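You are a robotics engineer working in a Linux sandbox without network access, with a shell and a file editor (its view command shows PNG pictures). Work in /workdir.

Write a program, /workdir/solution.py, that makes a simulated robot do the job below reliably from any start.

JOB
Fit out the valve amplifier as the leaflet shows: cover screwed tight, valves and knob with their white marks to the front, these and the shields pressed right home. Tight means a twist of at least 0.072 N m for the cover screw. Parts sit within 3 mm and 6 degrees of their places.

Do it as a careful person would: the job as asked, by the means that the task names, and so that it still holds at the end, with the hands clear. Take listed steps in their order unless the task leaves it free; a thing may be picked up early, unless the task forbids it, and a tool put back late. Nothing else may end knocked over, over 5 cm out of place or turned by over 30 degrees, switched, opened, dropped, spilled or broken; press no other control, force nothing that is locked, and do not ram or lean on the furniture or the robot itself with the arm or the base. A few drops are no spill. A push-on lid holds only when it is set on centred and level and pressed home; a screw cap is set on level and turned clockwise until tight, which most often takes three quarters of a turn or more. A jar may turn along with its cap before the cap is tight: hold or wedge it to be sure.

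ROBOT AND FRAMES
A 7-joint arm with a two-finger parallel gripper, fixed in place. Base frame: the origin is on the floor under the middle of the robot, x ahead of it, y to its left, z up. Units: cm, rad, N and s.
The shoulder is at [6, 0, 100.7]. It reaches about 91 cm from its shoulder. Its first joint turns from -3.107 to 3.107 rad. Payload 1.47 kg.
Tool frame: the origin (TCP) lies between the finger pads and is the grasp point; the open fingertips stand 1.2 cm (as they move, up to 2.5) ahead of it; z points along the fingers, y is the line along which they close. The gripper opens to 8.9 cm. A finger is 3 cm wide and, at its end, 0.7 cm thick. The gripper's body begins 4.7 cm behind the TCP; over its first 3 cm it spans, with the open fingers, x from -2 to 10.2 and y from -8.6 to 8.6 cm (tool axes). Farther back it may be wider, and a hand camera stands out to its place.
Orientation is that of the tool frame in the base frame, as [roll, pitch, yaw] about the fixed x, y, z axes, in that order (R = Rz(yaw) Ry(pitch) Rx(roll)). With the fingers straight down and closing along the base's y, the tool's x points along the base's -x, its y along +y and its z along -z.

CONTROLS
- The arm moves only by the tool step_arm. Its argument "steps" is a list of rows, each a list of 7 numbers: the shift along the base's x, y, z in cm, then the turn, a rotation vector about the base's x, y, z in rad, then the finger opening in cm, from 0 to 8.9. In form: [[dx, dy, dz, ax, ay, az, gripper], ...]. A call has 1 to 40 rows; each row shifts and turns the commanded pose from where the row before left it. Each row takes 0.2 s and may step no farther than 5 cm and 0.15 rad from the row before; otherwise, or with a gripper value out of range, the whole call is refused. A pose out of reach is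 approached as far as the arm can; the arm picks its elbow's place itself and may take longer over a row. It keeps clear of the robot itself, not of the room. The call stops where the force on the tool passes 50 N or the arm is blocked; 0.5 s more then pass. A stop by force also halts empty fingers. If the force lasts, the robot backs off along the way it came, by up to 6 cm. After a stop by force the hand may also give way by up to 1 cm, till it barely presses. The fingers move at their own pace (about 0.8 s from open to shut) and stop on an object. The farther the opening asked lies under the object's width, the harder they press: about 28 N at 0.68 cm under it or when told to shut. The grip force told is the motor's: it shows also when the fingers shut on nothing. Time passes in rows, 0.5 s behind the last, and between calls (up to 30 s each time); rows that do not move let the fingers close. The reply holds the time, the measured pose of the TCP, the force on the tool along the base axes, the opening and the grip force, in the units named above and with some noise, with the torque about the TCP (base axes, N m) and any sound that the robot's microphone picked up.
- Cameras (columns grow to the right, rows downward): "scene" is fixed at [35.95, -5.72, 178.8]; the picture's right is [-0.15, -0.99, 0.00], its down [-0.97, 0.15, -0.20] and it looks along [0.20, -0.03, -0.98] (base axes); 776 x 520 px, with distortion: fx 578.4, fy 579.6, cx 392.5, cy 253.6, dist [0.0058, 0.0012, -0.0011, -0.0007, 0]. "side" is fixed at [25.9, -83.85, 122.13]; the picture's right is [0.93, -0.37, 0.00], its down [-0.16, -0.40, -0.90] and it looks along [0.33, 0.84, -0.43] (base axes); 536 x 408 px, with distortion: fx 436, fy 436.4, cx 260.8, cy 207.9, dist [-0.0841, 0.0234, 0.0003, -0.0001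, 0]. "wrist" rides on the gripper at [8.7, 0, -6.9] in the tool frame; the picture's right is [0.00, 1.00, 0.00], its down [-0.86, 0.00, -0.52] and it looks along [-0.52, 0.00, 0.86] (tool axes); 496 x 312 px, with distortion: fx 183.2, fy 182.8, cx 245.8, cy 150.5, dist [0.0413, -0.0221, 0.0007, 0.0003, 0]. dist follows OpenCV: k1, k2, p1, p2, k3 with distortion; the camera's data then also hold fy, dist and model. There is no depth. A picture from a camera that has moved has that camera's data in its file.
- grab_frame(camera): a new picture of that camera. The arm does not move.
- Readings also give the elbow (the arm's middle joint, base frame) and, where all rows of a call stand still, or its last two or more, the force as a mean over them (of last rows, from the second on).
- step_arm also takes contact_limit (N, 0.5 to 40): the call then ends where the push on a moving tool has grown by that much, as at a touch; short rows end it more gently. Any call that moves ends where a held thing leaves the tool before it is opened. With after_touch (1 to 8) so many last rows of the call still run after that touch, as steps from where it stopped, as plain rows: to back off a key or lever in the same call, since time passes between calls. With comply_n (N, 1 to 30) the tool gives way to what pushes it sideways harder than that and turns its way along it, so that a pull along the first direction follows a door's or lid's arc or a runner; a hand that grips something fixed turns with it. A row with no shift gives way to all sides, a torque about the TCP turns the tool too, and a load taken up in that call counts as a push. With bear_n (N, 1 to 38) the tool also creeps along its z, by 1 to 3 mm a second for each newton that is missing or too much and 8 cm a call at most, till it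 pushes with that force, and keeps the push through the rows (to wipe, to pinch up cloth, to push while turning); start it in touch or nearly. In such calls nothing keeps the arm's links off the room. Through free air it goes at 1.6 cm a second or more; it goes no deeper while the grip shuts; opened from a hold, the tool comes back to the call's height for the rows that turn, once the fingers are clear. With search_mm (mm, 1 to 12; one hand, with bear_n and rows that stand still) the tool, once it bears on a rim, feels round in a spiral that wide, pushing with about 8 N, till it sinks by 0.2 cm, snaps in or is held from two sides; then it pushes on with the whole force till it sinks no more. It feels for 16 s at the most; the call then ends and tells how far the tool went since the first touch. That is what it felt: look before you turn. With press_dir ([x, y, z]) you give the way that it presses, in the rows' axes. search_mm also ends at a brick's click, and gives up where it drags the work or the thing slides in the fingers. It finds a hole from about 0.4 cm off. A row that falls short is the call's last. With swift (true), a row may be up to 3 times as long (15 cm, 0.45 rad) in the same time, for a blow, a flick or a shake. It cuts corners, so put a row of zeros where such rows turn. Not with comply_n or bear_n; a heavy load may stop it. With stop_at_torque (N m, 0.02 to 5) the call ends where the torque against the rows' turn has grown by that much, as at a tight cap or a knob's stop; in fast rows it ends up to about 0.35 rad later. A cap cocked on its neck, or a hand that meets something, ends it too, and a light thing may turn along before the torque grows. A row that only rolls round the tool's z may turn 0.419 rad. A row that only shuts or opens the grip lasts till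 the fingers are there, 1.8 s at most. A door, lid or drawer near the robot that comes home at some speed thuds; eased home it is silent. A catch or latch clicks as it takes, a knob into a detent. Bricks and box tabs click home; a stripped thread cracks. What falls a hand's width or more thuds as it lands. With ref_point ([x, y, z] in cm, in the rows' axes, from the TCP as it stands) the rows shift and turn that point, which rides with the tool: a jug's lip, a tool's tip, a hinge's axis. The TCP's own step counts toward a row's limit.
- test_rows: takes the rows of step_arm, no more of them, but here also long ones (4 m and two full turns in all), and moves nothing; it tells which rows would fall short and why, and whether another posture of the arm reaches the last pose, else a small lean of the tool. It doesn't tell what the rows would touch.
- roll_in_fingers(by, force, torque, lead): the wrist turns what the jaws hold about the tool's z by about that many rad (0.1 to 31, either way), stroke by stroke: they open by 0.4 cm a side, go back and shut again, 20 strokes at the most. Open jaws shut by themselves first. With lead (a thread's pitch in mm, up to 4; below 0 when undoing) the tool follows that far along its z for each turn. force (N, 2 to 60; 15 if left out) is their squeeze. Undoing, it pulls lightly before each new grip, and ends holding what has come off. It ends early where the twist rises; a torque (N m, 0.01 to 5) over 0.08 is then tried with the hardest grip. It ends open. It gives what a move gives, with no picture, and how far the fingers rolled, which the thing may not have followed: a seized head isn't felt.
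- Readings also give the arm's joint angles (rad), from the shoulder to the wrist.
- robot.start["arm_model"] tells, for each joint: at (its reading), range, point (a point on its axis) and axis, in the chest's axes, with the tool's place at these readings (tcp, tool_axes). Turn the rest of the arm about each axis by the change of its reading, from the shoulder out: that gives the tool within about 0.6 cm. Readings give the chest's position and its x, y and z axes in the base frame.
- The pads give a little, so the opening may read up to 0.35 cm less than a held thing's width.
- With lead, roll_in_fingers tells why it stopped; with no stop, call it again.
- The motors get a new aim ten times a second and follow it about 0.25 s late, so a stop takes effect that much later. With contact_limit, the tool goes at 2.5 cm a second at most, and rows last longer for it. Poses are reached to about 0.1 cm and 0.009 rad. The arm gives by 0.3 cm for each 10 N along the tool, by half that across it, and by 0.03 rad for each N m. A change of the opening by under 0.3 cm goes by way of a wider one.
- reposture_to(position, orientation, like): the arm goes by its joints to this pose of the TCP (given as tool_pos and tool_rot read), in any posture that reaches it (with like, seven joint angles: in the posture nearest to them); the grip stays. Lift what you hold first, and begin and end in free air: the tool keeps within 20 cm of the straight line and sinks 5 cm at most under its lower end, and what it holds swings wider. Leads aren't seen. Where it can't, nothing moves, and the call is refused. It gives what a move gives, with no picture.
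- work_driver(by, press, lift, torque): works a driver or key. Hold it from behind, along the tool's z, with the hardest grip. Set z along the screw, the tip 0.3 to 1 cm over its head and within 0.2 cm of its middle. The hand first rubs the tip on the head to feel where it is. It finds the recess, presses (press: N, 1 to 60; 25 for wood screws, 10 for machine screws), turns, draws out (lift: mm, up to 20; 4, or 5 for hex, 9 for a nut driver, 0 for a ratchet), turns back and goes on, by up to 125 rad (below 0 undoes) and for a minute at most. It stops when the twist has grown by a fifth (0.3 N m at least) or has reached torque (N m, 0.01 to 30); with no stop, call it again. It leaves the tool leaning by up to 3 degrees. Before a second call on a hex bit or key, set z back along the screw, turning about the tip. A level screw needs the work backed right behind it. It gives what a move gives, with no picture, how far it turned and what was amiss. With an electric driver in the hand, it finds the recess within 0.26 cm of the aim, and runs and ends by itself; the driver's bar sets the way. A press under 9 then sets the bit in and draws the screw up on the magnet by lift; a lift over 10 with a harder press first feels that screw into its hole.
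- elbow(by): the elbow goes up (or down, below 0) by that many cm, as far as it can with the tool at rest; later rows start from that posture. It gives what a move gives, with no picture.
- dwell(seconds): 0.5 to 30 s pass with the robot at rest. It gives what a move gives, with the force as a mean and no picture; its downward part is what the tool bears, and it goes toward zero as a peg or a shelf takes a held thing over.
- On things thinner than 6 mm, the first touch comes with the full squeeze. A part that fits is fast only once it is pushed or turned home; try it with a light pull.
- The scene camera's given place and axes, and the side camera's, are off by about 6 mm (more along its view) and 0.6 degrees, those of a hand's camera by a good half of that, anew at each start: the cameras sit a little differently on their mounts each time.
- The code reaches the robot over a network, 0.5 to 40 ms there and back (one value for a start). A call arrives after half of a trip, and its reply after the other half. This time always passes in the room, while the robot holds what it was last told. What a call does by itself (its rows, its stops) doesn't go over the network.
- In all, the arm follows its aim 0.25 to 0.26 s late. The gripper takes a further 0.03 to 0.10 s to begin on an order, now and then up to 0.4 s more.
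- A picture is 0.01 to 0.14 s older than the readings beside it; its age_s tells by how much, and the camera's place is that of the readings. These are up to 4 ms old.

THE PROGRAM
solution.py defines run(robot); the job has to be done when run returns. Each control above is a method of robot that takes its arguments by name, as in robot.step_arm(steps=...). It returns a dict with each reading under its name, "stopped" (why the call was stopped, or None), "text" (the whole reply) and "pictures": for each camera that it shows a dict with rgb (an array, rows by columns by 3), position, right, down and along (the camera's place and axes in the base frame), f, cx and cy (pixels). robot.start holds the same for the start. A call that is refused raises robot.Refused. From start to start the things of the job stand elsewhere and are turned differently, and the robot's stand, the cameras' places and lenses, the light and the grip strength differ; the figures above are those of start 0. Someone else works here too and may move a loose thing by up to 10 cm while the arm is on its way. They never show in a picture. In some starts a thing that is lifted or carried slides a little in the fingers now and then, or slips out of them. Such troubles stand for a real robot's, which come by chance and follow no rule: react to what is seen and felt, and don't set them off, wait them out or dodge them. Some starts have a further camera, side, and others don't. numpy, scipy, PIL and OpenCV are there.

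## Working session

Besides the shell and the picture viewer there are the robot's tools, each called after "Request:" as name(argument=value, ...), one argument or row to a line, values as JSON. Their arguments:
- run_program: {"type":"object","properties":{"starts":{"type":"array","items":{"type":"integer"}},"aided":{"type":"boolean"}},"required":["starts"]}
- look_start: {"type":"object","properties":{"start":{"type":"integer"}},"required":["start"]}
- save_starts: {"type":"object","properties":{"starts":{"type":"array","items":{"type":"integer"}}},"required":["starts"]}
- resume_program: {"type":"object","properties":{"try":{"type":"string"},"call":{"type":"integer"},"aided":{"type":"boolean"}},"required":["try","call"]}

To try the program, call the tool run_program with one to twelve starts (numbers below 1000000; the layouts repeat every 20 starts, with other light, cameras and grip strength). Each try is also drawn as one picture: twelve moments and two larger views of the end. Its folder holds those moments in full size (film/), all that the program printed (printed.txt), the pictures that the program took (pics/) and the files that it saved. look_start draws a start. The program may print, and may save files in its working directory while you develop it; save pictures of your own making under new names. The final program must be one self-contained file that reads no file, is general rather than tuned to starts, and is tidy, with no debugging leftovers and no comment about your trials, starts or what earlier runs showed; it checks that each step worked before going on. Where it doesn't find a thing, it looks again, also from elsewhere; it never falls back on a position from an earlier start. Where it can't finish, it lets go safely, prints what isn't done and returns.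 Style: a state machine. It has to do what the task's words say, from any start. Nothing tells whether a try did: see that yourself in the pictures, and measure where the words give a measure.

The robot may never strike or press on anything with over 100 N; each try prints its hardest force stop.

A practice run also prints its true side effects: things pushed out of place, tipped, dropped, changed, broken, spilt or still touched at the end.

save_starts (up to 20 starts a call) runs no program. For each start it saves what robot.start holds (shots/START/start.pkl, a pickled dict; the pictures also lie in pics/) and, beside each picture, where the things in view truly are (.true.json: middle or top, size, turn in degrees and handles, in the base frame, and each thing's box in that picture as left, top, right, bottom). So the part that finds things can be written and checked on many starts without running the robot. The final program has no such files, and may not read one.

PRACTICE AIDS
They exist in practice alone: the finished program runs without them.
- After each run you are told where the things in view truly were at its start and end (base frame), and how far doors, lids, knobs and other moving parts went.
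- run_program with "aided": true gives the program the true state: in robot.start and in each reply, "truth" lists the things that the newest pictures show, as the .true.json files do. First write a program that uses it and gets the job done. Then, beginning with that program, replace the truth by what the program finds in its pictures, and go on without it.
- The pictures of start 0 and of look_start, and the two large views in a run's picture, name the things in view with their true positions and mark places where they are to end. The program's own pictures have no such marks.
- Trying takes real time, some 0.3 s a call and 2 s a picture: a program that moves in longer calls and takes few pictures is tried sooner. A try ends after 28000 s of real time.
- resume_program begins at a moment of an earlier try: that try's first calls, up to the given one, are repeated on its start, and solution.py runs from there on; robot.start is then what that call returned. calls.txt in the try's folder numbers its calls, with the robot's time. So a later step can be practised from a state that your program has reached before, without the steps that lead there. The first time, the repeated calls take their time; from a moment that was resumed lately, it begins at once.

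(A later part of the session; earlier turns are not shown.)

View /workdir/v/insp.png

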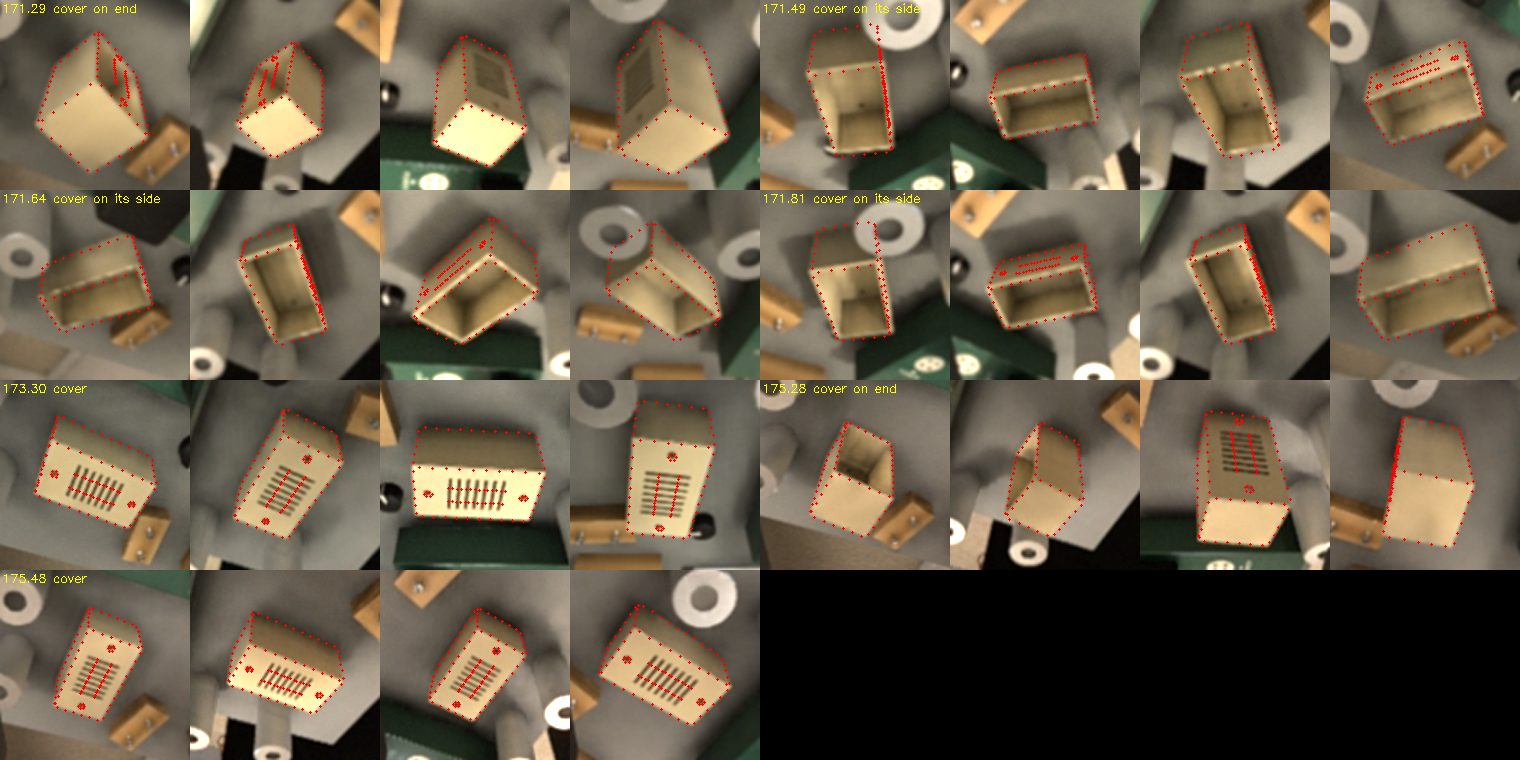

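```bash
cd /workdir; wc -l src/*.py; ls runs | tail -5; cat src/a_head.py
```

```text
   268 src/a_head.py
   429 src/b_plan.py
   247 src/c_see.py
   360 src/d_fit.py
   271 src/e_arm.py
   646 src/f_job.py
  2221 total
043_start176
044_start171
044_start173
044_start175
044_start178
"""Fit out the valve amplifier: cover, two screws, knob, rectifier, driver valves, shields, power valves.

Units are cm, rad and N, in the robot's base frame. A hand pose is (x, y, z, yaw, tilt): the hand's camera
stands out toward yaw, and a positive tilt swings the fingers toward the camera's side. The chassis frame
has u toward its back and v toward its left; its front is -u.
"""
import itertools
import math
from dataclasses import dataclass, replace
from enum import Enum, auto

import cv2
import numpy as np
from scipy.optimize import least_squares
from scipy.spatial.transform import Rotation

# ---------------------------------------------------------------------------------------------------- the kit

BENCH_Z = 73.0          # nominal height of the bench; the chassis fit measures it
DECK = 5.8              # top of the chassis over the bench
POST = 5.0              # top of the cover's posts over the deck
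PIN = 1.5               # length of a valve's pins
SCREW_TWIST = 0.1       # N m at which the screwdriver is stopped, well over the 0.072 that counts as tight
GIVE = 0.03             # cm that the arm gives for each N along the tool
CAMERA_IN_TOOL = np.array([8.673, -0.008, -6.957])
DOWN = np.array([0.0, 0.0, -1.0])
UP = -DOWN


@dataclass(frozen=True)
class Kind:
    """Shape of a thing: an upright box with rounded corners, which is a cylinder when half is (0, 0)."""
    half: tuple
    radius: float
    height: float
    grip_at: float = 0.0    # height of the TCP over the thing's foot while it is held

    @property
    def width(self):
        return 2 * (self.half[1] + self.radius)


KINDS = {
    'chassis': Kind((10.0, 15.0), 0.0, DECK),
    'rack': Kind((10.5, 6.0), 0.0, 2.6),
    'block': Kind((3.6, 1.8), 0.0, 2.4),
    'stand': Kind((5.25, 3.5), 0.2, 7.0),
    'other stand': Kind((5.25, 3.5), 0.2, 7.0),
    'tool': Kind((1.7, 1.7), 0.4, 22.0, 18.4),      # the blue electric screwdriver that the leaflet shows
    'other tool': Kind((1.7, 1.7), 0.6, 22.0),      # the yellow one of the kit next door
    'cover': Kind((5.0, 2.8), 0.0, 5.2, 4.2),
    'screw': Kind((0.0, 0.0), 0.45, 2.0, 4.0),
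    'knob': Kind((0.0, 0.0), 1.4, 1.8, 2.85),
    'rectifier': Kind((0.0, 0.0), 1.8, 10.9, 8.2),
    'driver': Kind((0.0, 0.0), 1.5, 9.0, 6.6),
    'shield': Kind((0.0, 0.0), 2.1, 8.1, 7.0),
    'power': Kind((0.0, 0.0), 2.3, 12.7, 9.2),
    # Parts that have fallen over count as kinds of their own; grip_at is the highest level that the pads can pinch.
    'lying screw': Kind((1.0, 0.45), 0.0, 0.64),
    'lying knob': Kind((0.9, 1.4), 0.0, 2.7, 1.35),
    'upturned knob': Kind((0.0, 0.0), 1.4, 1.8, 1.8),
    'lying shield': Kind((4.05, 2.1), 0.0, 4.2, 2.1),
    'upturned shield': Kind((0.0, 0.0), 2.1, 8.1, 8.1),
    'cover on end': Kind((2.6, 2.8), 0.0, 10.0, 10.0),
    'cover on its side': Kind((5.0, 2.6), 0.0, 5.6, 5.6),
    'upturned cover': Kind((5.0, 2.8), 0.0, 5.2, 5.2),
}
# Which part that is, its turns about x and y in degrees, and at how many yaws a quarter turn about y brings it nearer upright.
FALLEN = {'lying screw': ('screw', 0, -81, 1), 'lying knob': ('knob', 0, -88, 1), 'upturned knob': ('knob', 0, 180, 18),
          'lying shield': ('shield', 0, -90, 1), 'upturned shield': ('shield', 0, 180, 18), 'cover on end': ('cover', 0, -90, 1),
          'cover on its side': ('cover', 90, 0, 2), 'upturned cover': ('cover', 0, 180, 2)}
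WAYS = {part: [part] + [kind for kind in FALLEN if FALLEN[kind][0] == part] for part in ('cover', 'screw', 'knob', 'shield')}
VALVES = ('rectifier', 'driver', 'power')
MARKED = VALVES + ('knob',)
# What a holder is stocked with: kind, u, v and height of its foot in the holder's frame.
HOLES = {'rack': (('rectifier', 4.0, -3.6, 1.1), ('driver', -4.0, -3.6, 1.1), ('driver', -8.0, 3.6, 1.1),
                  ('power', 0.0, 3.6, 1.1), ('power', 8.0, 3.6, 1.1)),
         'block': (('screw', -1.8, 0.0, 1.6), ('screw', 1.8, 0.0, 1.6)),
         'stand': (('tool', 0.0, 0.0, 0.6),), 'other stand': (('other tool', 0.0, 0.0, 0.6),)}
HOLDER = {kind: holder for holder, holes in HOLES.items() for kind, *_ in holes}
SUNK = {kind: KINDS[holder].height - foot for holder, holes in HOLES.items() for kind, _, _, foot in holes}
# What stands on the bare chassis: u, v, half sizes, radius, height over the deck.
FIXTURES = ((6.6, 11.8, 3.0, 3.0, 0.0, 5.2), (6.6, -11.8, 3.0, 3.0, 0.0, 5.2), (6.6, 0.0, 2.4, 4.5, 0.0, POST),
            (-6.0, 6.8, 0.0, 0.0, 1.9, 1.3), (-6.0, -6.8, 0.0, 0.0, 1.9, 1.3), (-6.6, 0.0, 0.0, 0.0, 0.3, 1.5))


@dataclass(frozen=True)
class Place:
    """Where a part belongs. Heights are those of the part's foot over the deck."""
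    name: str
    kind: str
    u: float
    v: float
    home: float             # when it is fitted
    meet: float             # where it first meets its counterpart
    clear: float            # where it passes over all that stands at the place

    @property
    def turn(self):
        """Yaw of the fitted part in the chassis frame; None where any will do."""
        return math.pi if self.kind in MARKED else math.pi / 2 if self.kind == 'cover' else None


PLACES = (
    Place('cover', 'cover', 6.6, 0.0, 0.0, 0.0, POST),
    Place('right screw', 'screw', 6.6, -3.9, 4.1, 5.2, 5.2),
    Place('left screw', 'screw', 6.6, 3.9, 4.1, 5.2, 5.2),
    Place('knob', 'knob', -6.6, 0.0, 0.2, 1.5, 1.5),
    Place('rectifier', 'rectifier', -0.2, 0.0, -PIN, 0.0, 0.0),
    Place('right driver valve', 'driver', -6.0, -6.8, -PIN, 0.0, 1.3),
    Place('left driver valve', 'driver', -6.0, 6.8, -PIN, 0.0, 1.3),
    Place('right shield', 'shield', -6.0, -6.8, 0.0, 1.3, 7.6),
    Place('left shield', 'shield', -6.0, 6.8, 0.0, 1.3, 7.6),
    Place('right power valve', 'power', -0.4, -11.8, -PIN, 0.0, 0.0),
    Place('left power valve', 'power', -0.4, 11.8, -PIN, 0.0, 0.0),
)
# Where the screwdriver's tip works.
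HEADS = tuple(replace(place, kind='tool', home=5.42, meet=5.92, clear=6.1) for place in PLACES if place.kind == 'screw')


def way_back(name, kind):
    """The place of a part that goes back to where it stood; heights count from its foot there."""
    return Place(name, kind, 0.0, 0.0, 0.0, SUNK.get(kind, 0.0), SUNK.get(kind, 0.0))


STEPS = (*(('fit', place) for place in PLACES[:3]), *(('tighten', head) for head in HEADS),
         ('put back', way_back('screwdriver', 'tool')), *(('fit', place) for place in PLACES[3:]))


@dataclass(eq=False)
class Thing:
    """A thing on the bench. The yaw of a knob or a valve is the direction of its white mark."""
    kind: str
    foot: np.ndarray
    yaw: float = 0.0
    score: float = 0.0
    hole: tuple = None      # the holder's kind and the hole's number, for what stands in a holder

    def is_like(self, other):
        return other is not None and self.kind == other.kind and math.dist(self.foot, other.foot) < 1.7

    def point(self, u, v, w=0.0):
        return self.foot + rot_z(self.yaw) @ [u, v, w]

    def prism(self):
        shape = KINDS[self.kind]
        return *self.foot[:2], self.yaw, *shape.half, shape.radius, self.foot[2] + shape.height


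class Trouble(Exception):
    """A step did not work; the state machine decides what follows."""


# --------------------------------------------------------------------------------------------------- geometry

def wrap(angle):
    return (angle + math.pi) % (2 * math.pi) - math.pi


def unit(v):
    return v / np.maximum(np.linalg.norm(v, axis=-1, keepdims=True), 1e-9)


def rot_z(angle):
    c, s = math.cos(angle), math.sin(angle)
    return np.array([[c, -s, 0.0], [s, c, 0.0], [0.0, 0.0, 1.0]])


def tool_axes(yaw, tilt):
    """Rotation matrices of the tool for one or many yaws and tilts."""
    yaw, tilt = np.broadcast_arrays(np.asarray(yaw, float), np.asarray(tilt, float))
    cy, sy, ct, st = np.cos(yaw), np.sin(yaw), np.cos(tilt), np.sin(tilt)
    return np.stack([np.stack([cy * ct, sy, cy * st], -1), np.stack([sy * ct, -cy, sy * st], -1),
                     np.stack([st, 0 * st, -ct], -1)], -2)


def own_frame(kind):
    """The part that a kind is a way of lying of, with its foot and axes in that kind's frame."""
    part, *turn, _ = FALLEN.get(kind, (kind, 0, 0, 1))
    axes = Rotation.from_euler('xy', turn, degrees=True).as_matrix()
    return part, (UP * KINDS[kind].height - axes[:, 2] * KINDS[part].height) / 2, axes


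def shifted(pose, shift):
    return np.r_[pose[:3] + shift, pose[3:]]


@dataclass
class Hold:
    """How a part sits in the fingers."""
    kind: str
    foot: np.ndarray        # the part's foot in the tool frame
    lean: float             # the tool's tilt at which the part is upright
    spin: float             # the part's yaw less the tool's

    @classmethod
    def planned(cls, kind, lean, spin, aside=0.0, higher=0.0):
        """The hold that keeps the fingertips' lower corner off whatever the part stands on."""
        shape, inward = KINDS[kind], tool_axes(0.0, lean).T
        if kind == 'screw':
            return cls(kind, np.array([-0.7 * np.sign(lean), 0.0, 2.5]) + inward @ DOWN * 1.5, lean, spin)
        if kind == 'knob':
            rise = 0.35 + higher + abs(math.sin(lean)) * (1.5 + aside * np.sign(lean))
            return cls(kind, np.array([aside, 0.0, 2.5]) + inward @ DOWN * rise, lean, spin)
        return cls(kind, inward @ [aside, 0.0, -shape.grip_at - higher], lean, spin)

    @classmethod
    def pinch(cls, kind, lean, spin):
        """A hold on a fallen part. One that tumbles it takes an upper corner, so as to clear the ground before and after."""
        shape, hold = KINDS[kind], cls(kind, np.zeros(3), lean, spin)
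        sine, cosine = abs(math.sin(lean)), math.cos(lean)
        ahead = min(3.0 * sine - shape.half[0], shape.half[0] + shape.radius - 0.3 - 1.5 * cosine) * hold.tumbles
        tips = (-1.9, 0.0, 0.08) if kind == 'lying screw' else (ahead, 0.0, max(shape.grip_at - 3.0 * cosine, 0.3 + 1.5 * sine))
        return replace(hold, foot=(0.0, 0.0, 2.5) - hold.axes() @ tips)

    @property
    def tumbles(self):
        """Whether the hand leans enough to give a fallen part a quarter turn."""
        return abs(self.lean) > 0.45

    def tumbled(self):
        """This hold as it is when a fallen part is set down on its end, or else just as it lay."""
        shape = KINDS[self.kind]
        end = self.foot + self.axes() @ (shape.half[0] + shape.radius, 0.0, shape.height / 2)
        return replace(self, foot=end, lean=self.lean - math.copysign(math.pi / 2, self.lean)) if self.tumbles else self

    def pose(self, foot, yaw):
        """The hand pose that has the part upright, with this foot and yaw."""
        turn = yaw - self.spin
        return np.r_[foot - tool_axes(turn, self.lean) @ self.foot, turn, self.lean]

    def moved(self, before, after):
        """This hold, shifted and tilted as the one before is into the one after."""
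        return replace(self, foot=self.foot + after.foot - before.foot, lean=self.lean + after.lean - before.lean)

    def top(self):
        """The middle of the part's top in the tool frame."""
        return self.foot + self.axes()[:, 2] * KINDS[self.kind].height

    def bite(self):
        """How much of the part's height lies between the pads."""
        return KINDS[self.kind].height - (self.foot[2] - 2.5) / math.cos(self.lean)

    def axes(self):
        """The part's axes in the tool frame."""
        return tool_axes(0.0, self.lean).T @ rot_z(self.spin)

    def hidden_ahead(self, height):
        """How far ahead of the part a holder must stand, that far below it, to show past the part's top."""
        shape = KINDS[self.kind]
        ahead, _, below = tool_axes(0.0, self.lean) @ (self.top() - CAMERA_IN_TOOL) * (1, 1, -1)
        return max(12.0 + (ahead + shape.width / 2) / max(below, 1.0) * (shape.height + height - 7.0), 9.0)

    def spheres(self):
        shape = KINDS[self.kind]
        if self.kind == 'cover':
            own = [(x, y, 1.4, 1.8) for x in (-3.7, -1.2, 1.2, 3.7) for y in (-1.5, 1.5)]
        elif self.kind in FALLEN:
            half = np.r_[np.add(shape.half, shape.radius), shape.height / 2]
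            r = half.min()
            own = [(x, y, z + half[2], 1.25 * r) for x, y, z in itertools.product(*(np.linspace(r - h, h - r, 3) for h in half))]
        elif self.kind == 'tool':
            own = [(0.0, 0.0, z, 0.5) for z in (0.5, 2.0, 4.0, 6.0)] + [(0.0, 0.0, z, 2.6) for z in (10.0, 13.0, 16.0, 19.0, 20.5)]
        else:
            r = min(shape.radius, 1.2)
            own = [(0.0, 0.0, r, r)] + [(0.0, 0.0, z, shape.radius) for z in np.arange(3.0, shape.height - 1, 2.0)]
        own = np.array(own)
        return np.c_[own[:, :3] @ self.axes().T + self.foot, own[:, 3]]
```

```bash
cd /workdir; cat src/b_plan.py
```

```text
# --------------------------------------------------------------------------------------------------- planning

MAX_ROLL = 2.8          # the last joint stays inside this
LOW_GAP = 2.0           # how far a carried part keeps off what it passes
CLUTTER = 2.0           # height of what may lie on the bench unseen
MAKESHIFT = 20.0        # cost of a pose that is taken only where nothing else will do
LEANS = np.radians([0, 7, -7, 13, -13, 19, -19, 25, -25, 32, -32, 40, -40])
TOOL_LEANS = np.radians(np.arange(0, 81, 5))
# Leans and spins for taking a fallen part: the first four can tumble it, the others only move it to a better place.
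PINCHES = np.radians([(60, 0), (50, 0), (-30, 180), (-40, 180), *itertools.product((0, 20, -20), (0, 180))])
# How far off its middle and how much higher than usual each kind may be held where room is short.
SHIFTS = {kind: ((0.0,), (0.0,)) for kind in KINDS} | {
    'cover': ((0.0, 1.0, -1.0, 2.0, -2.0, 3.0, -3.0), (0.0, 0.7, 1.4)), 'knob': ((0.0, 0.9, -0.9), (0.0, 0.3, 0.6)),
    'tool': ((0.0, 1.2), (0.0,))}


def tip_length(opening):
    """How far the fingertips stand ahead of the TCP."""
    return float(np.interp(opening, [0.0, 3.0, 4.2, 5.6, 7.2, 8.9], [2.5, 2.5, 2.4, 2.2, 1.85, 1.25]))


def hand_spheres(opening):
    """Spheres (x, y, z, radius) in the tool frame that fill out the hand."""
    half, tip = opening / 2, tip_length(opening)
    spheres = [(0, 0, -7.0, 2.5), (0, 0, -17, 4.5), (0, 0, -22, 4.8),
               (9.3, 0, -8, 2.1), (6, 0, -10.6, 1.3), (-4.2, 0, -9.4, 2.0), (-4.2, 0, -11.4, 2.0)]
    pivot, knuckle = np.array([half + 1.1, tip - 4.4]), np.array([4.2 + 0.72 * half, tip - 6.7 - 0.28 * half])
    for side in (-1, 1):
        spheres += [(x, side * (half + out), tip - back, r) for x in (-1.0, 1.0)
                    for out, back, r in ((0.35, 0.5, 0.5), (0.45, 1.5, 0.65), (0.6, 2.7, 0.8))]
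        spheres += [(0, side * y, z, 1.55) for y, z in (pivot, (pivot + knuckle) / 2, knuckle, (knuckle + (4.5, -9.5)) / 2)]
        spheres += [(0, side * y, z, r) for y, z, r in ((2.9, -6.9, 2.5), (2.3, -9.8, 3.1), (1.6, -12.8, 3.7))]
    return np.array(spheres, float)


def prism_gaps(points, prisms):
    """Level distance from points to the outlines of upright prisms, one column for each prism."""
    dx, dy = points[..., 0, None] - prisms[:, 0], points[..., 1, None] - prisms[:, 1]
    c, s = np.cos(prisms[:, 2]), np.sin(prisms[:, 2])
    u, v = np.abs(c * dx + s * dy) - prisms[:, 3], np.abs(c * dy - s * dx) - prisms[:, 4]
    return np.hypot(np.maximum(u, 0), np.maximum(v, 0)) + np.minimum(np.maximum(u, v), 0) - prisms[:, 5]


class Kinematics:
    """The arm with its elbow straight up, solved for many poses at once."""

    def __init__(self, start):
        model, chest = start['arm_model'], np.array(start['chest axes']).T
        points = np.array(model['point']) @ chest.T + start['chest position']
        tcp = chest @ model['tcp'] + start['chest position']
        self.shoulder, elbow, wrist = points[1], points[3], points[5]
        self.upper, self.fore = np.linalg.norm(elbow - self.shoulder), np.linalg.norm(wrist - elbow)
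        self.fore_skew = math.acos(unit(wrist - elbow) @ unit(chest @ model['axis'][4]))
        self.upper_skew = math.acos(unit(elbow - self.shoulder) @ unit(chest @ model['axis'][2]))
        local = Rotation.from_euler('xyz', start['tool_rot']).inv().apply(wrist - tcp)
        self.hand, self.offset = -local[2], math.hypot(*local[:2])
        self.roll_zero = model['at'][6] + math.atan2(local[1], local[0])

    def azimuth(self, point):
        return math.atan2(point[1] - self.shoulder[1], point[0] - self.shoulder[0])

    def polar(self, pose, roll=0.0):
        """Azimuth, radius, height, yaw from the azimuth (wound as the last joint's roll tells), tilt."""
        azimuth, radius = self.azimuth(pose), math.dist(pose[:2], self.shoulder[:2])
        return np.array([azimuth, radius, pose[2], wrap(pose[3] - azimuth + roll) - roll, pose[4]])

    def from_polar(self, polar):
        azimuth, radius, z, yaw, tilt = np.moveaxis(polar, -1, 0)
        return np.stack([self.shoulder[0] + radius * np.cos(azimuth), self.shoulder[1] + radius * np.sin(azimuth),
                         z, yaw + azimuth, tilt], -1)

    def solve(self, poses):
        """Joint angles, the wrist's place and the reach that is left, for each pose."""
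        axes = tool_axes(poses[:, 3], poses[:, 4])
        along = axes[:, :, 2]
        hub = poses[:, :3] - self.hand * along
        forward = unit((hub - self.shoulder) * [1, 1, 0])
        for _ in range(10):
            out = unit(forward - along * np.sum(forward * along, 1, keepdims=True))
            wrist = hub - self.offset * out
            x, y, z = (wrist - self.shoulder).T
            span = np.sqrt(x * x + y * y + z * z)
            reached = np.minimum(span, self.upper + self.fore - 1e-3)
            rise, base = np.arcsin(z / span), np.arctan2(y, x)
            at_wrist = np.arccos(np.clip((self.fore ** 2 + reached ** 2 - self.upper ** 2) / (2 * self.fore * reached), -1, 1))
            slope = rise - at_wrist - self.fore_skew
            forward = np.stack([np.cos(base) * np.cos(slope), np.sin(base) * np.cos(slope), np.sin(slope)], 1)
        at_shoulder = np.arcsin(np.clip(np.sin(at_wrist) * self.fore / self.upper, -1, 1))
        left = np.stack([-np.sin(base), np.cos(base), 0 * base], 1)
        hinge = unit(np.cross(forward, along))
        joints = np.stack([
            base, math.pi / 2 - rise - at_shoulder - self.upper_skew, 0 * base,
            at_shoulder + at_wrist + self.upper_skew + self.fore_skew,
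            np.arctan2(np.sum(np.cross(left, hinge) * forward, 1), np.sum(left * hinge, 1)),
            np.arccos(np.clip(np.sum(forward * along, 1), -1, 1)),
            wrap(self.roll_zero - np.arctan2(-np.sum(out * axes[:, :, 1], 1), -np.sum(out * axes[:, :, 0], 1)))], 1)
        return joints, wrist, self.upper + self.fore - span

    @staticmethod
    def strain(joints, spare):
        """0 for an easy posture, 1 at the edge of what the arm follows well."""
        return np.maximum.reduce([(3.0 - spare) / 2.5, (0.65 - joints[:, 5]) / 0.3, (joints[:, 3] - 2.6) / 0.3,
                                  (np.abs(joints[:, 6]) - MAX_ROLL + 0.3) / 0.3, (np.abs(joints[:, 4]) - 1.2) / 0.5,
                                  0 * spare])


class Planner:
    """Chooses holds and paths that the arm can follow and that keep the hand off the known things."""

    def __init__(self, kinematics, world):
        self.kin, self.world = kinematics, world
        self.whim = 0.0         # chance added to all costs, so that a step that has failed is tried in another way
        self.dice = np.random.default_rng(0)

    def judge(self, poses, spheres, prisms):
        """Strain, clearance from known things and clearance from unknown ground, for each pose."""
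        joints, wrist, spare = self.kin.solve(poses)
        centres = poses[:, None, :3] + np.einsum('nij,kj->nki', tool_axes(poses[:, 3], poses[:, 4]), spheres[:, :3])
        centres, radii = np.concatenate([centres, wrist[:, None]], 1), np.r_[spheres[:, 3], 7.0]
        aside, above = prism_gaps(centres, prisms), centres[..., 2, None] - prisms[:, 6]
        gaps = np.hypot(np.maximum(aside, 0), np.maximum(above, 0)) + np.minimum(np.maximum(aside, above), 0)
        large = radii > 1.5
        unknown = self.world.unknown_gaps(centres[:, large], self.kin.shoulder) - radii[large]
        return self.kin.strain(joints, spare), (gaps.min(2) - radii).min(1), unknown.min(1), joints[:, 6]

    def cost(self, poses, spheres, prisms, least=0.15):
        """Cost of each of several short runs of poses; infinite where the hand cannot go."""
        strain, gap, unknown, _ = (a.reshape(poses.shape[:2]) for a in self.judge(poses.reshape(-1, 5), spheres, prisms))
        strain, gap, unknown = strain.max(1), gap.min(1), unknown.min(1)
        cost = 2 * strain ** 2 + 3 * np.maximum(1.3 - gap, 0) ** 2 + 0.4 * np.maximum(0.5 - unknown, 0)
        cost += MAKESHIFT * ((strain > 1) | (gap < least)) + self.whim * self.dice.random(len(cost))
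        return np.where((strain > 1.15) | (gap < least - 0.3), np.inf, cost)

    def opening_for(self, kind):
        return KINDS[kind].width + (1.8 if kind in WAYS['cover'] else 2.4 if kind == 'tool' else 1.4)

    def hover(self, grasp, thing):
        """The pose from which the hand looks at a thing and goes in to it."""
        top = max(thing.foot[2] + KINDS[thing.kind].height + 5.0, self.world.bench + 11.5)
        way = UP if thing.kind in FALLEN else -tool_axes(*grasp[3:])[:, 2] / math.cos(grasp[4])
        return shifted(grasp, way * (top - grasp[2]))

    def choose_hold(self, thing, place):
        """The cheapest hold that serves both where the thing stands and at its place, after its cost."""
        spins = np.radians(np.arange(-180, 180, {'cover': 180, 'tool': 90}.get(thing.kind, 10)))
        leans, places = (TOOL_LEANS, HEADS) if thing.kind == 'tool' else (LEANS, [place])
        spheres, prisms = hand_spheres(self.opening_for(thing.kind)), self.world.prisms_at(thing)
        best, pull_out = (math.inf, None), self.world.pull_out(thing)
        for extra, aside, higher in sorted((0.15 * a * a + 0.7 * h, a, h) for a, h in itertools.product(*SHIFTS[thing.kind])):
            if extra >= best[0]:
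                break
            holds, picks = [], []
            for lean, spin in itertools.product(leans, spins):
                hold = Hold.planned(thing.kind, lean, spin, aside, higher)
                grasp = hold.pose(thing.foot, thing.yaw)
                if hold.bite() > 0.4:
                    hover = self.hover(grasp, thing)
                    holds.append(hold)
                    picks.append([grasp, (2 * grasp + hover) / 3, hover, shifted(grasp, UP * pull_out)])
            if not holds:
                continue
            cost = self.cost(np.array(picks), spheres, prisms) + extra
            cost += [self.own_cost(hold) + 0.05 * abs(self.kin.polar(pick[0])[3]) for hold, pick in zip(holds, picks)]
            for index in np.argsort(cost):
                if cost[index] < best[0]:
                    setting = max(self.choose_yaw(holds[index], each)[1] for each in places)
                    best = min(best, (cost[index] + setting, holds[index]), key=lambda option: option[0])
        return best

    @staticmethod
    def own_cost(hold):
        """An upright hand is best, but its camera should see a valve's stripe, and the screwdriver's top and side."""
        leaning = 0.006 * (math.degrees(hold.lean) - 22.0 * (hold.kind == 'tool')) ** 2
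        return leaning + (hold.spin ** 2 + 6 * max(abs(hold.spin) - 0.5, 0) ** 2) * (hold.kind in VALVES)

    def choose_yaw(self, hold, place):
        """The part's yaw at its place, where that is free, and the cost of setting it there."""
        if place.turn is None:
            yaws = hold.spin + np.radians(np.arange(-180, 180, 15))
        else:
            yaws = self.world.chassis.yaw + place.turn + np.array([0.0, math.pi] if place.kind == 'cover' else [0.0])
        stages = ((place.home - 0.3, -0.35 * (place.kind == 'tool')), (place.meet, 0.0), (place.clear + 2.0, 0.0))
        poses = np.array([[hold.pose(self.world.site(place) + UP * height, yaw + turn) for height, turn in stages] for yaw in yaws])
        cost = self.cost(poses, hand_spheres(self.opening_for(hold.kind)), self.world.prisms(around=place))
        cost += 0.05 * np.abs([self.kin.polar(run[0])[3] for run in poses])
        return float(yaws[np.argmin(cost)]), float(cost.min())

    def choose_pinch(self, thing):
        """The cheapest hold on a fallen part, or None, and the part with the yaw that goes with that hold."""
        count = FALLEN[thing.kind][3]
        pinches = [(0.0, math.pi)] if thing.kind == 'lying screw' else PINCHES
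        options = [(Hold.pinch(thing.kind, *pinch), replace(thing, yaw=thing.yaw + 2 * math.pi * turn / count))
                   for pinch in pinches for turn in range(count)]
        grasps = [hold.pose(part.foot, part.yaw) for hold, part in options]
        poses = np.array([np.linspace(grasp, self.hover(grasp, thing), 4) for grasp in grasps])
        cost = self.cost(poses, hand_spheres(self.opening_for(thing.kind)), self.world.prisms_at(thing))
        cost += [6.0 * (not hold.tumbles) + 0.2 * abs(self.kin.polar(grasp)[3]) for (hold, _), grasp in zip(options, grasps)]
        return options[np.argmin(cost)] if np.isfinite(cost.min()) else (None, thing)

    def choose_rest(self, hold, start):
        """A free spot on the bench for a fallen part, and the hand's pose there. It points to the robot, for the next hold."""
        spots = [spot for spot in self.world.ground(np.array(self.world.visited)) if spot[2] == self.world.bench]
        options = [(spot, hold.tumbled().pose(spot, self.kin.azimuth(spot) + math.pi + turn), abs(turn) * (not hold.tumbles))
                   for spot in spots for turn in np.radians(np.arange(-180, 180, 15))]
        spheres = np.r_[hand_spheres(self.opening_for(hold.kind)), hold.spheres()]
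        cost = self.cost(np.array([[pose, shifted(pose, UP * 8.0)] for _, pose, _ in options]), spheres, self.world.prisms())
        cost += [turn + 0.03 * math.dist(spot, start[:3]) + 0.2 * abs(self.kin.polar(pose)[3]) for spot, pose, turn in options]
        if not np.isfinite(cost.min()):
            raise Trouble(f'there is no room to set the {hold.kind} down')
        return options[np.argmin(cost)][:2]

    def choose_press(self, hold, place, yaw):
        """The shut fingertips on a part's top, told as a hold of that part; as upright as the arm's reach allows."""
        for lean in np.linspace(0.0, hold.lean, 4):
            corner = np.array([-1.2 * np.clip(lean / 0.1, -1, 1), 0.0, 2.5])
            press = Hold(hold.kind, corner + tool_axes(0.0, lean).T @ DOWN * KINDS[hold.kind].height, lean, hold.spin)
            poses = np.array([[press.pose(self.world.site(place) + UP * height, yaw) for height in (place.home, place.meet + 1)]])
            if self.cost(poses, hand_spheres(0.0), self.world.prisms(around=place))[0] < MAKESHIFT:
                break
        return press

    def view(self, target, start, height, side=None, slant=0.4, yaws=np.arange(-2.5, 2.6, 0.5), tilts=(0.0, 0.3, -0.3, 0.6)):
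        """A pose near start with the camera about that high over the target, and by that slant to that side of it."""
        azimuth, poses, extras = self.kin.azimuth(target), [], []
        for yaw, tilt, off, higher in itertools.product(yaws, tilts, (0.4, 0.2, 0.6), (0.0, 4.0, -4.0)):
            axes = tool_axes(azimuth + yaw, tilt)
            sight = axes @ [-off, 0.0, 1.0]
            camera = target + sight / sight[2] * (height + higher)
            pose = np.r_[camera - axes @ CAMERA_IN_TOOL, azimuth + yaw, tilt]
            extra = 0.02 * math.dist(pose[:3], start[:3]) + 0.25 * abs(yaw - self.kin.polar(start)[3])
            extra += 0.5 * abs(tilt) + 1.5 * abs(off - 0.4) + 0.1 * abs(higher) + 5 * max(0.8 + sight[2] / np.linalg.norm(sight), 0)
            if side is not None:
                extra += 0.5 * np.linalg.norm((camera - target)[:2] - slant * height * rot_z(side)[:2, 0])
            poses.append([pose])
            extras.append(extra)
        cost = self.cost(np.array(poses), hand_spheres(8.9), self.world.prisms(), least=2.0) + extras
        if not np.isfinite(cost.min()):
            raise Trouble('there is no pose to look from')
        return poses[np.argmin(cost)][0]

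    def between(self, corners, pace=3.2):
        """Poses along the legs that join polar corners, one for each row of a move."""
        poses = []
        for a, b in zip(corners, corners[1:]):
            d = b - a
            length = math.sqrt((d[0] * max(a[1], b[1])) ** 2 + d[1] ** 2 + d[2] ** 2)
            count = math.ceil(max(length / pace, math.hypot(d[3] + d[0], d[4]) / 0.125) - 1e-6)
            poses += [a + d * k / count for k in range(1, count + 1)]
        return self.kin.from_polar(np.array(poses or [corners[-1]]))

    def route(self, start, roll, goal, spheres, held):
        """A path that keeps clear, or None. A part is carried low where that can be done."""
        ends, prisms = np.array([start, goal]), self.world.prisms()
        end_strain, end_gap, _, _ = self.judge(ends, spheres, prisms)
        a, b = self.kin.polar(start, roll), self.kin.polar(goal)

        def wanted_gap(path, margin, axes=3):
            away = np.linalg.norm(path[:, None, :axes] - ends[:, :axes], axis=2)
            return np.minimum((end_gap + 0.25 * away).min(1), margin)

        def best_of(paths, margin, per_height):
            best = (math.inf, None)
            for path in sorted(paths, key=len):
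                if 0.03 * len(path) >= best[0]:
                    break
                strain, gap, unknown, rolls = self.judge(path, spheres, prisms)
                wanted = wanted_gap(path, margin)
                allowed = np.interp(np.arange(len(path)), (4, 16), (max(end_strain[0] + 0.1, 1.2), 1.2))
                jumps = np.abs(np.diff(rolls))[3:]
                if (strain > allowed).any() or (jumps > 0.6).any() or (gap < wanted_gap(path, 0.8, 2) - 0.3).any():
                    continue
                cost = 0.03 * len(path) + 1.5 * max((wanted - gap).max(), 0) + 0.3 * max(-unknown.min(), 0)
                cost += 10.0 * max(strain.max() - max(*end_strain, 1.0), 0)
                best = min(best, (cost + per_height * (path[:, 2] - ends[:, 2].min()).sum(), path), key=lambda option: option[0])
            return best[1]

        path = None
        if held not in (None, 'tool'):
            tracks = [np.r_[[start], self.between(corners, 1.5)] for corners in self.tracks(a, b)]
            path = best_of([self.skim(track, ends, spheres, prisms, wanted_gap(track, LOW_GAP, 2)) for track in tracks], LOW_GAP, 0.01)
        return best_of(map(self.between, self.arches(a, b, held == 'tool')), 3.0, 0.0) if path is None else path

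    @staticmethod
    def arches(a, b, steady):
        """Polar corners of ways that go up, across and down; steady ones keep the tilt."""
        yield [a, b]
        for rise, radius, early in itertools.product((0, 3, 6, 10, 14, 19), (99, 98, 68, 62, 54, 45), (0.0, 0.5, 1.0)):
            if (radius < 98 and radius >= max(a[1], b[1])) or (early and radius == 99):
                continue
            height, sides = max(a[2], b[2]) + rise, []
            for end in (a, b):
                straight = np.r_[end[:2], end[2] + early * (height - end[2]), end[3:]]
                upright = radius < 99 and not steady
                sides.append([end, straight, np.r_[end[0], min(end[1], radius), height, end[3], end[4] * (not upright)]])
            yield sides[0] + sides[1][::-1]

    def tracks(self, a, b):
        """Polar corners of level ways: the direct one, and those over the free ends of the chassis' deck."""
        b = np.r_[b[:2], a[2], b[3:]]
        yield [a, b]
        for u, v in itertools.product((-7.0, -1.0), (-14.0, 14.0)):
            spot = self.world.chassis.point(u, v)
            before, after = (math.dist(spot[:2], self.kin.from_polar(end)[:2]) for end in (a, b))
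            middle = a + (b - a) * before / (before + after)
            yield [a, np.r_[self.kin.polar(np.r_[spot, 0.0, 0.0])[:2], middle[2:]], b]

    def skim(self, track, ends, spheres, prisms, aside):
        """Raise a level track, in ramps, over all that it passes closer than aside, and join it to its ends."""
        centres = track[:, None, :3] + np.einsum('nij,kj->nki', tool_axes(track[:, 3], track[:, 4]), spheres[:, :3])
        passed = prism_gaps(centres, prisms) - spheres[:, 3, None] < np.maximum(aside - 0.05, 0.0)[:, None, None]
        ground = np.where(passed, prisms[:, 6], 0.0).max(2).clip(self.world.bench + CLUTTER)
        needed = track[:, 2] + (ground + LOW_GAP + spheres[:, 3] - centres[..., 2]).max(1)
        needed[[0, -1]] = np.maximum(needed[[0, -1]], ends[:, 2])
        rows = np.arange(len(track))
        path = np.c_[track[:, :2], (needed - 2.0 * np.abs(rows[:, None] - rows)).max(1), track[:, 3:]]
        up, down = (np.linspace(low, high, 1 + math.ceil((high[2] - low[2]) / 2.0))
                    for low, high in ((ends[0], path[0]), (np.r_[ends[1, :3], path[-1, 3:]], path[-1])))
        return np.r_[up[1:], path[1:], down[::-1][1:]]


class World:
    """What is known of the bench."""

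    def __init__(self):
        self.chassis = None
        self.loose = []         # holders, and the parts that stand by themselves
        self.emptied = set()    # the holders' holes that parts were taken from
        self.fitted = []        # places that have their part
        self.visited = []       # outlines of parts that were taken away: free ground

    @property
    def bench(self):
        return BENCH_Z if self.chassis is None else self.chassis.foot[2]

    def site(self, place):
        return self.chassis.point(place.u, place.v, DECK)

    def at_home(self, place, chassis=None):
        chassis = chassis or self.chassis
        return Thing(place.kind, chassis.point(place.u, place.v, DECK + place.home), chassis.yaw + (place.turn or 0.0))

    def contents(self, holder):
        return [Thing(kind, holder.point(*at), wrap(holder.yaw + math.pi), hole=(holder.kind, number))
                for number, (kind, *at) in enumerate(HOLES.get(holder.kind, ())) if (holder.kind, number) not in self.emptied]

    def seats(self, kind):
        """How a part may stand that has fallen onto a place for its kind, or back into a hole of its holder."""
        places = [place for place in PLACES if place.kind == kind and place not in self.fitted]
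        seats = [self.at_home(replace(place, home=height)) for place in places for height in {place.home, place.meet}]
        return seats + [Thing(kind, holder.point(*at)) for holder in self.loose
                        for number, (of, *at) in enumerate(HOLES.get(holder.kind, ())) if of == kind and (holder.kind, number) in self.emptied]

    def unfitted(self):
        return self.loose + [thing for holder in self.loose for thing in self.contents(holder)]

    def of_kind(self, kind):
        return [thing for thing in self.unfitted() if thing.kind == kind]

    def wanted(self, kind):
        """How many things of a kind should stand about."""
        return 1 if kind in HOLES else sum(place.kind == kind and place not in self.fitted for place in PLACES)

    def lacks(self, kind):
        """Whether too few things of a kind are known, not counting those that were looked for in vain."""
        return sum(thing.score > 0 for thing in self.of_kind(kind)) < self.wanted(kind)

    def doubt(self, kind):
        for thing in self.of_kind(kind):
            thing.score = 0.0

    def is_free(self, thing, others):
        """Whether a thing could stand there, beside the chassis and these others."""
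        prisms = np.array([other.prism() for other in [self.chassis, *others]])
        return prism_gaps(thing.foot, prisms).min() > 0.3 * KINDS[thing.kind].width

    def merge(self, kind, found, picture):
        """Take new finds as the last word. Former ones stay while too few are known, first those that are out of view."""
        former = [thing for thing in self.of_kind(kind) if all(math.dist(thing.foot, new.foot) > 3.0 for new in found)]
        former.sort(key=lambda thing: (thing.score == 0, bool(picture.shows(thing.foot))))
        self.loose = [thing for thing in self.loose if thing.kind != kind] + (found + former)[:self.wanted(kind)]

    def take(self, part):
        self.loose = [thing for thing in self.loose if not thing.is_like(part)]
        self.emptied.add(part.hole)
        if part.kind != 'tool':
            self.visited.append(part.prism())

    def restore(self, part):
        self.emptied.discard(part.hole)
        if part.hole is None:
            self.loose.append(part)

    def ground(self, points, without=None):
        """The points of the known things' tops, or of the bench, that lie over or under these."""
        prisms = self.prisms(without)
        return np.c_[points[:, :2], np.where(prism_gaps(points, prisms) < 0, prisms[:, 6], 0.0).max(1).clip(self.bench)]

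    def pull_out(self, thing):
        """How far a part must rise straight up to be free of what it stands in."""
        return max(self.ground(thing.foot[None], thing)[0, 2] - thing.foot[2], 0.0) + 1.0

    def hole_offset(self, cover, place):
        """How far the cover's hole is off the post at a screw's place."""
        return (cover.point(place.v, 0.0) - self.site(place))[:2]

    def prisms(self, without=None, around=None):
        """Outlines (x, y, yaw, half sizes, radius, top) of the obstacles, less those that the hand works at."""
        rows = [thing.prism() for thing in self.unfitted() if not thing.is_like(without)]
        own = [(*self.chassis.point(u, v)[:2], self.chassis.yaw, a, b, r, self.bench + DECK + h) for u, v, a, b, r, h in FIXTURES]
        own += [self.at_home(place).prism() for place in self.fitted] + [self.chassis.prism()]
        if around is not None:
            own = [row for row in own if prism_gaps(self.site(around), np.array([row]))[0] > 0]
        return np.array(rows + own + [(0.0, 0.0, 0.0, 0.0, 0.0, 500.0, self.bench - 1.5)])

    def prisms_at(self, thing):
        """The obstacles for a hand that takes a thing; its fingertips may come close to what that stands on."""
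        rows = self.prisms(without=thing)
        rows[(prism_gaps(thing.foot, rows) < 0) & (rows[:, 6] < thing.foot[2] + 1.2), 6] -= 1.5
        return rows

    def unknown_gaps(self, points, shoulder):
        """Behind the work, ground that is not known is taken to rise like a leaning leaflet."""
        known = [thing.prism() for thing in self.loose if 'stand' not in thing.kind]
        away = prism_gaps(points, np.array(known + self.visited + [self.chassis.prism()])).min(-1) - 4.0
        behind = np.linalg.norm(points[..., :2] - shoulder[:2], axis=-1) - math.dist(self.chassis.foot[:2], shoulder[:2]) - 14.0
        over = points[..., 2] - self.bench
        return np.maximum((over - 2.2 * np.minimum(away, behind)) / 2.42, over - 32.0)
```

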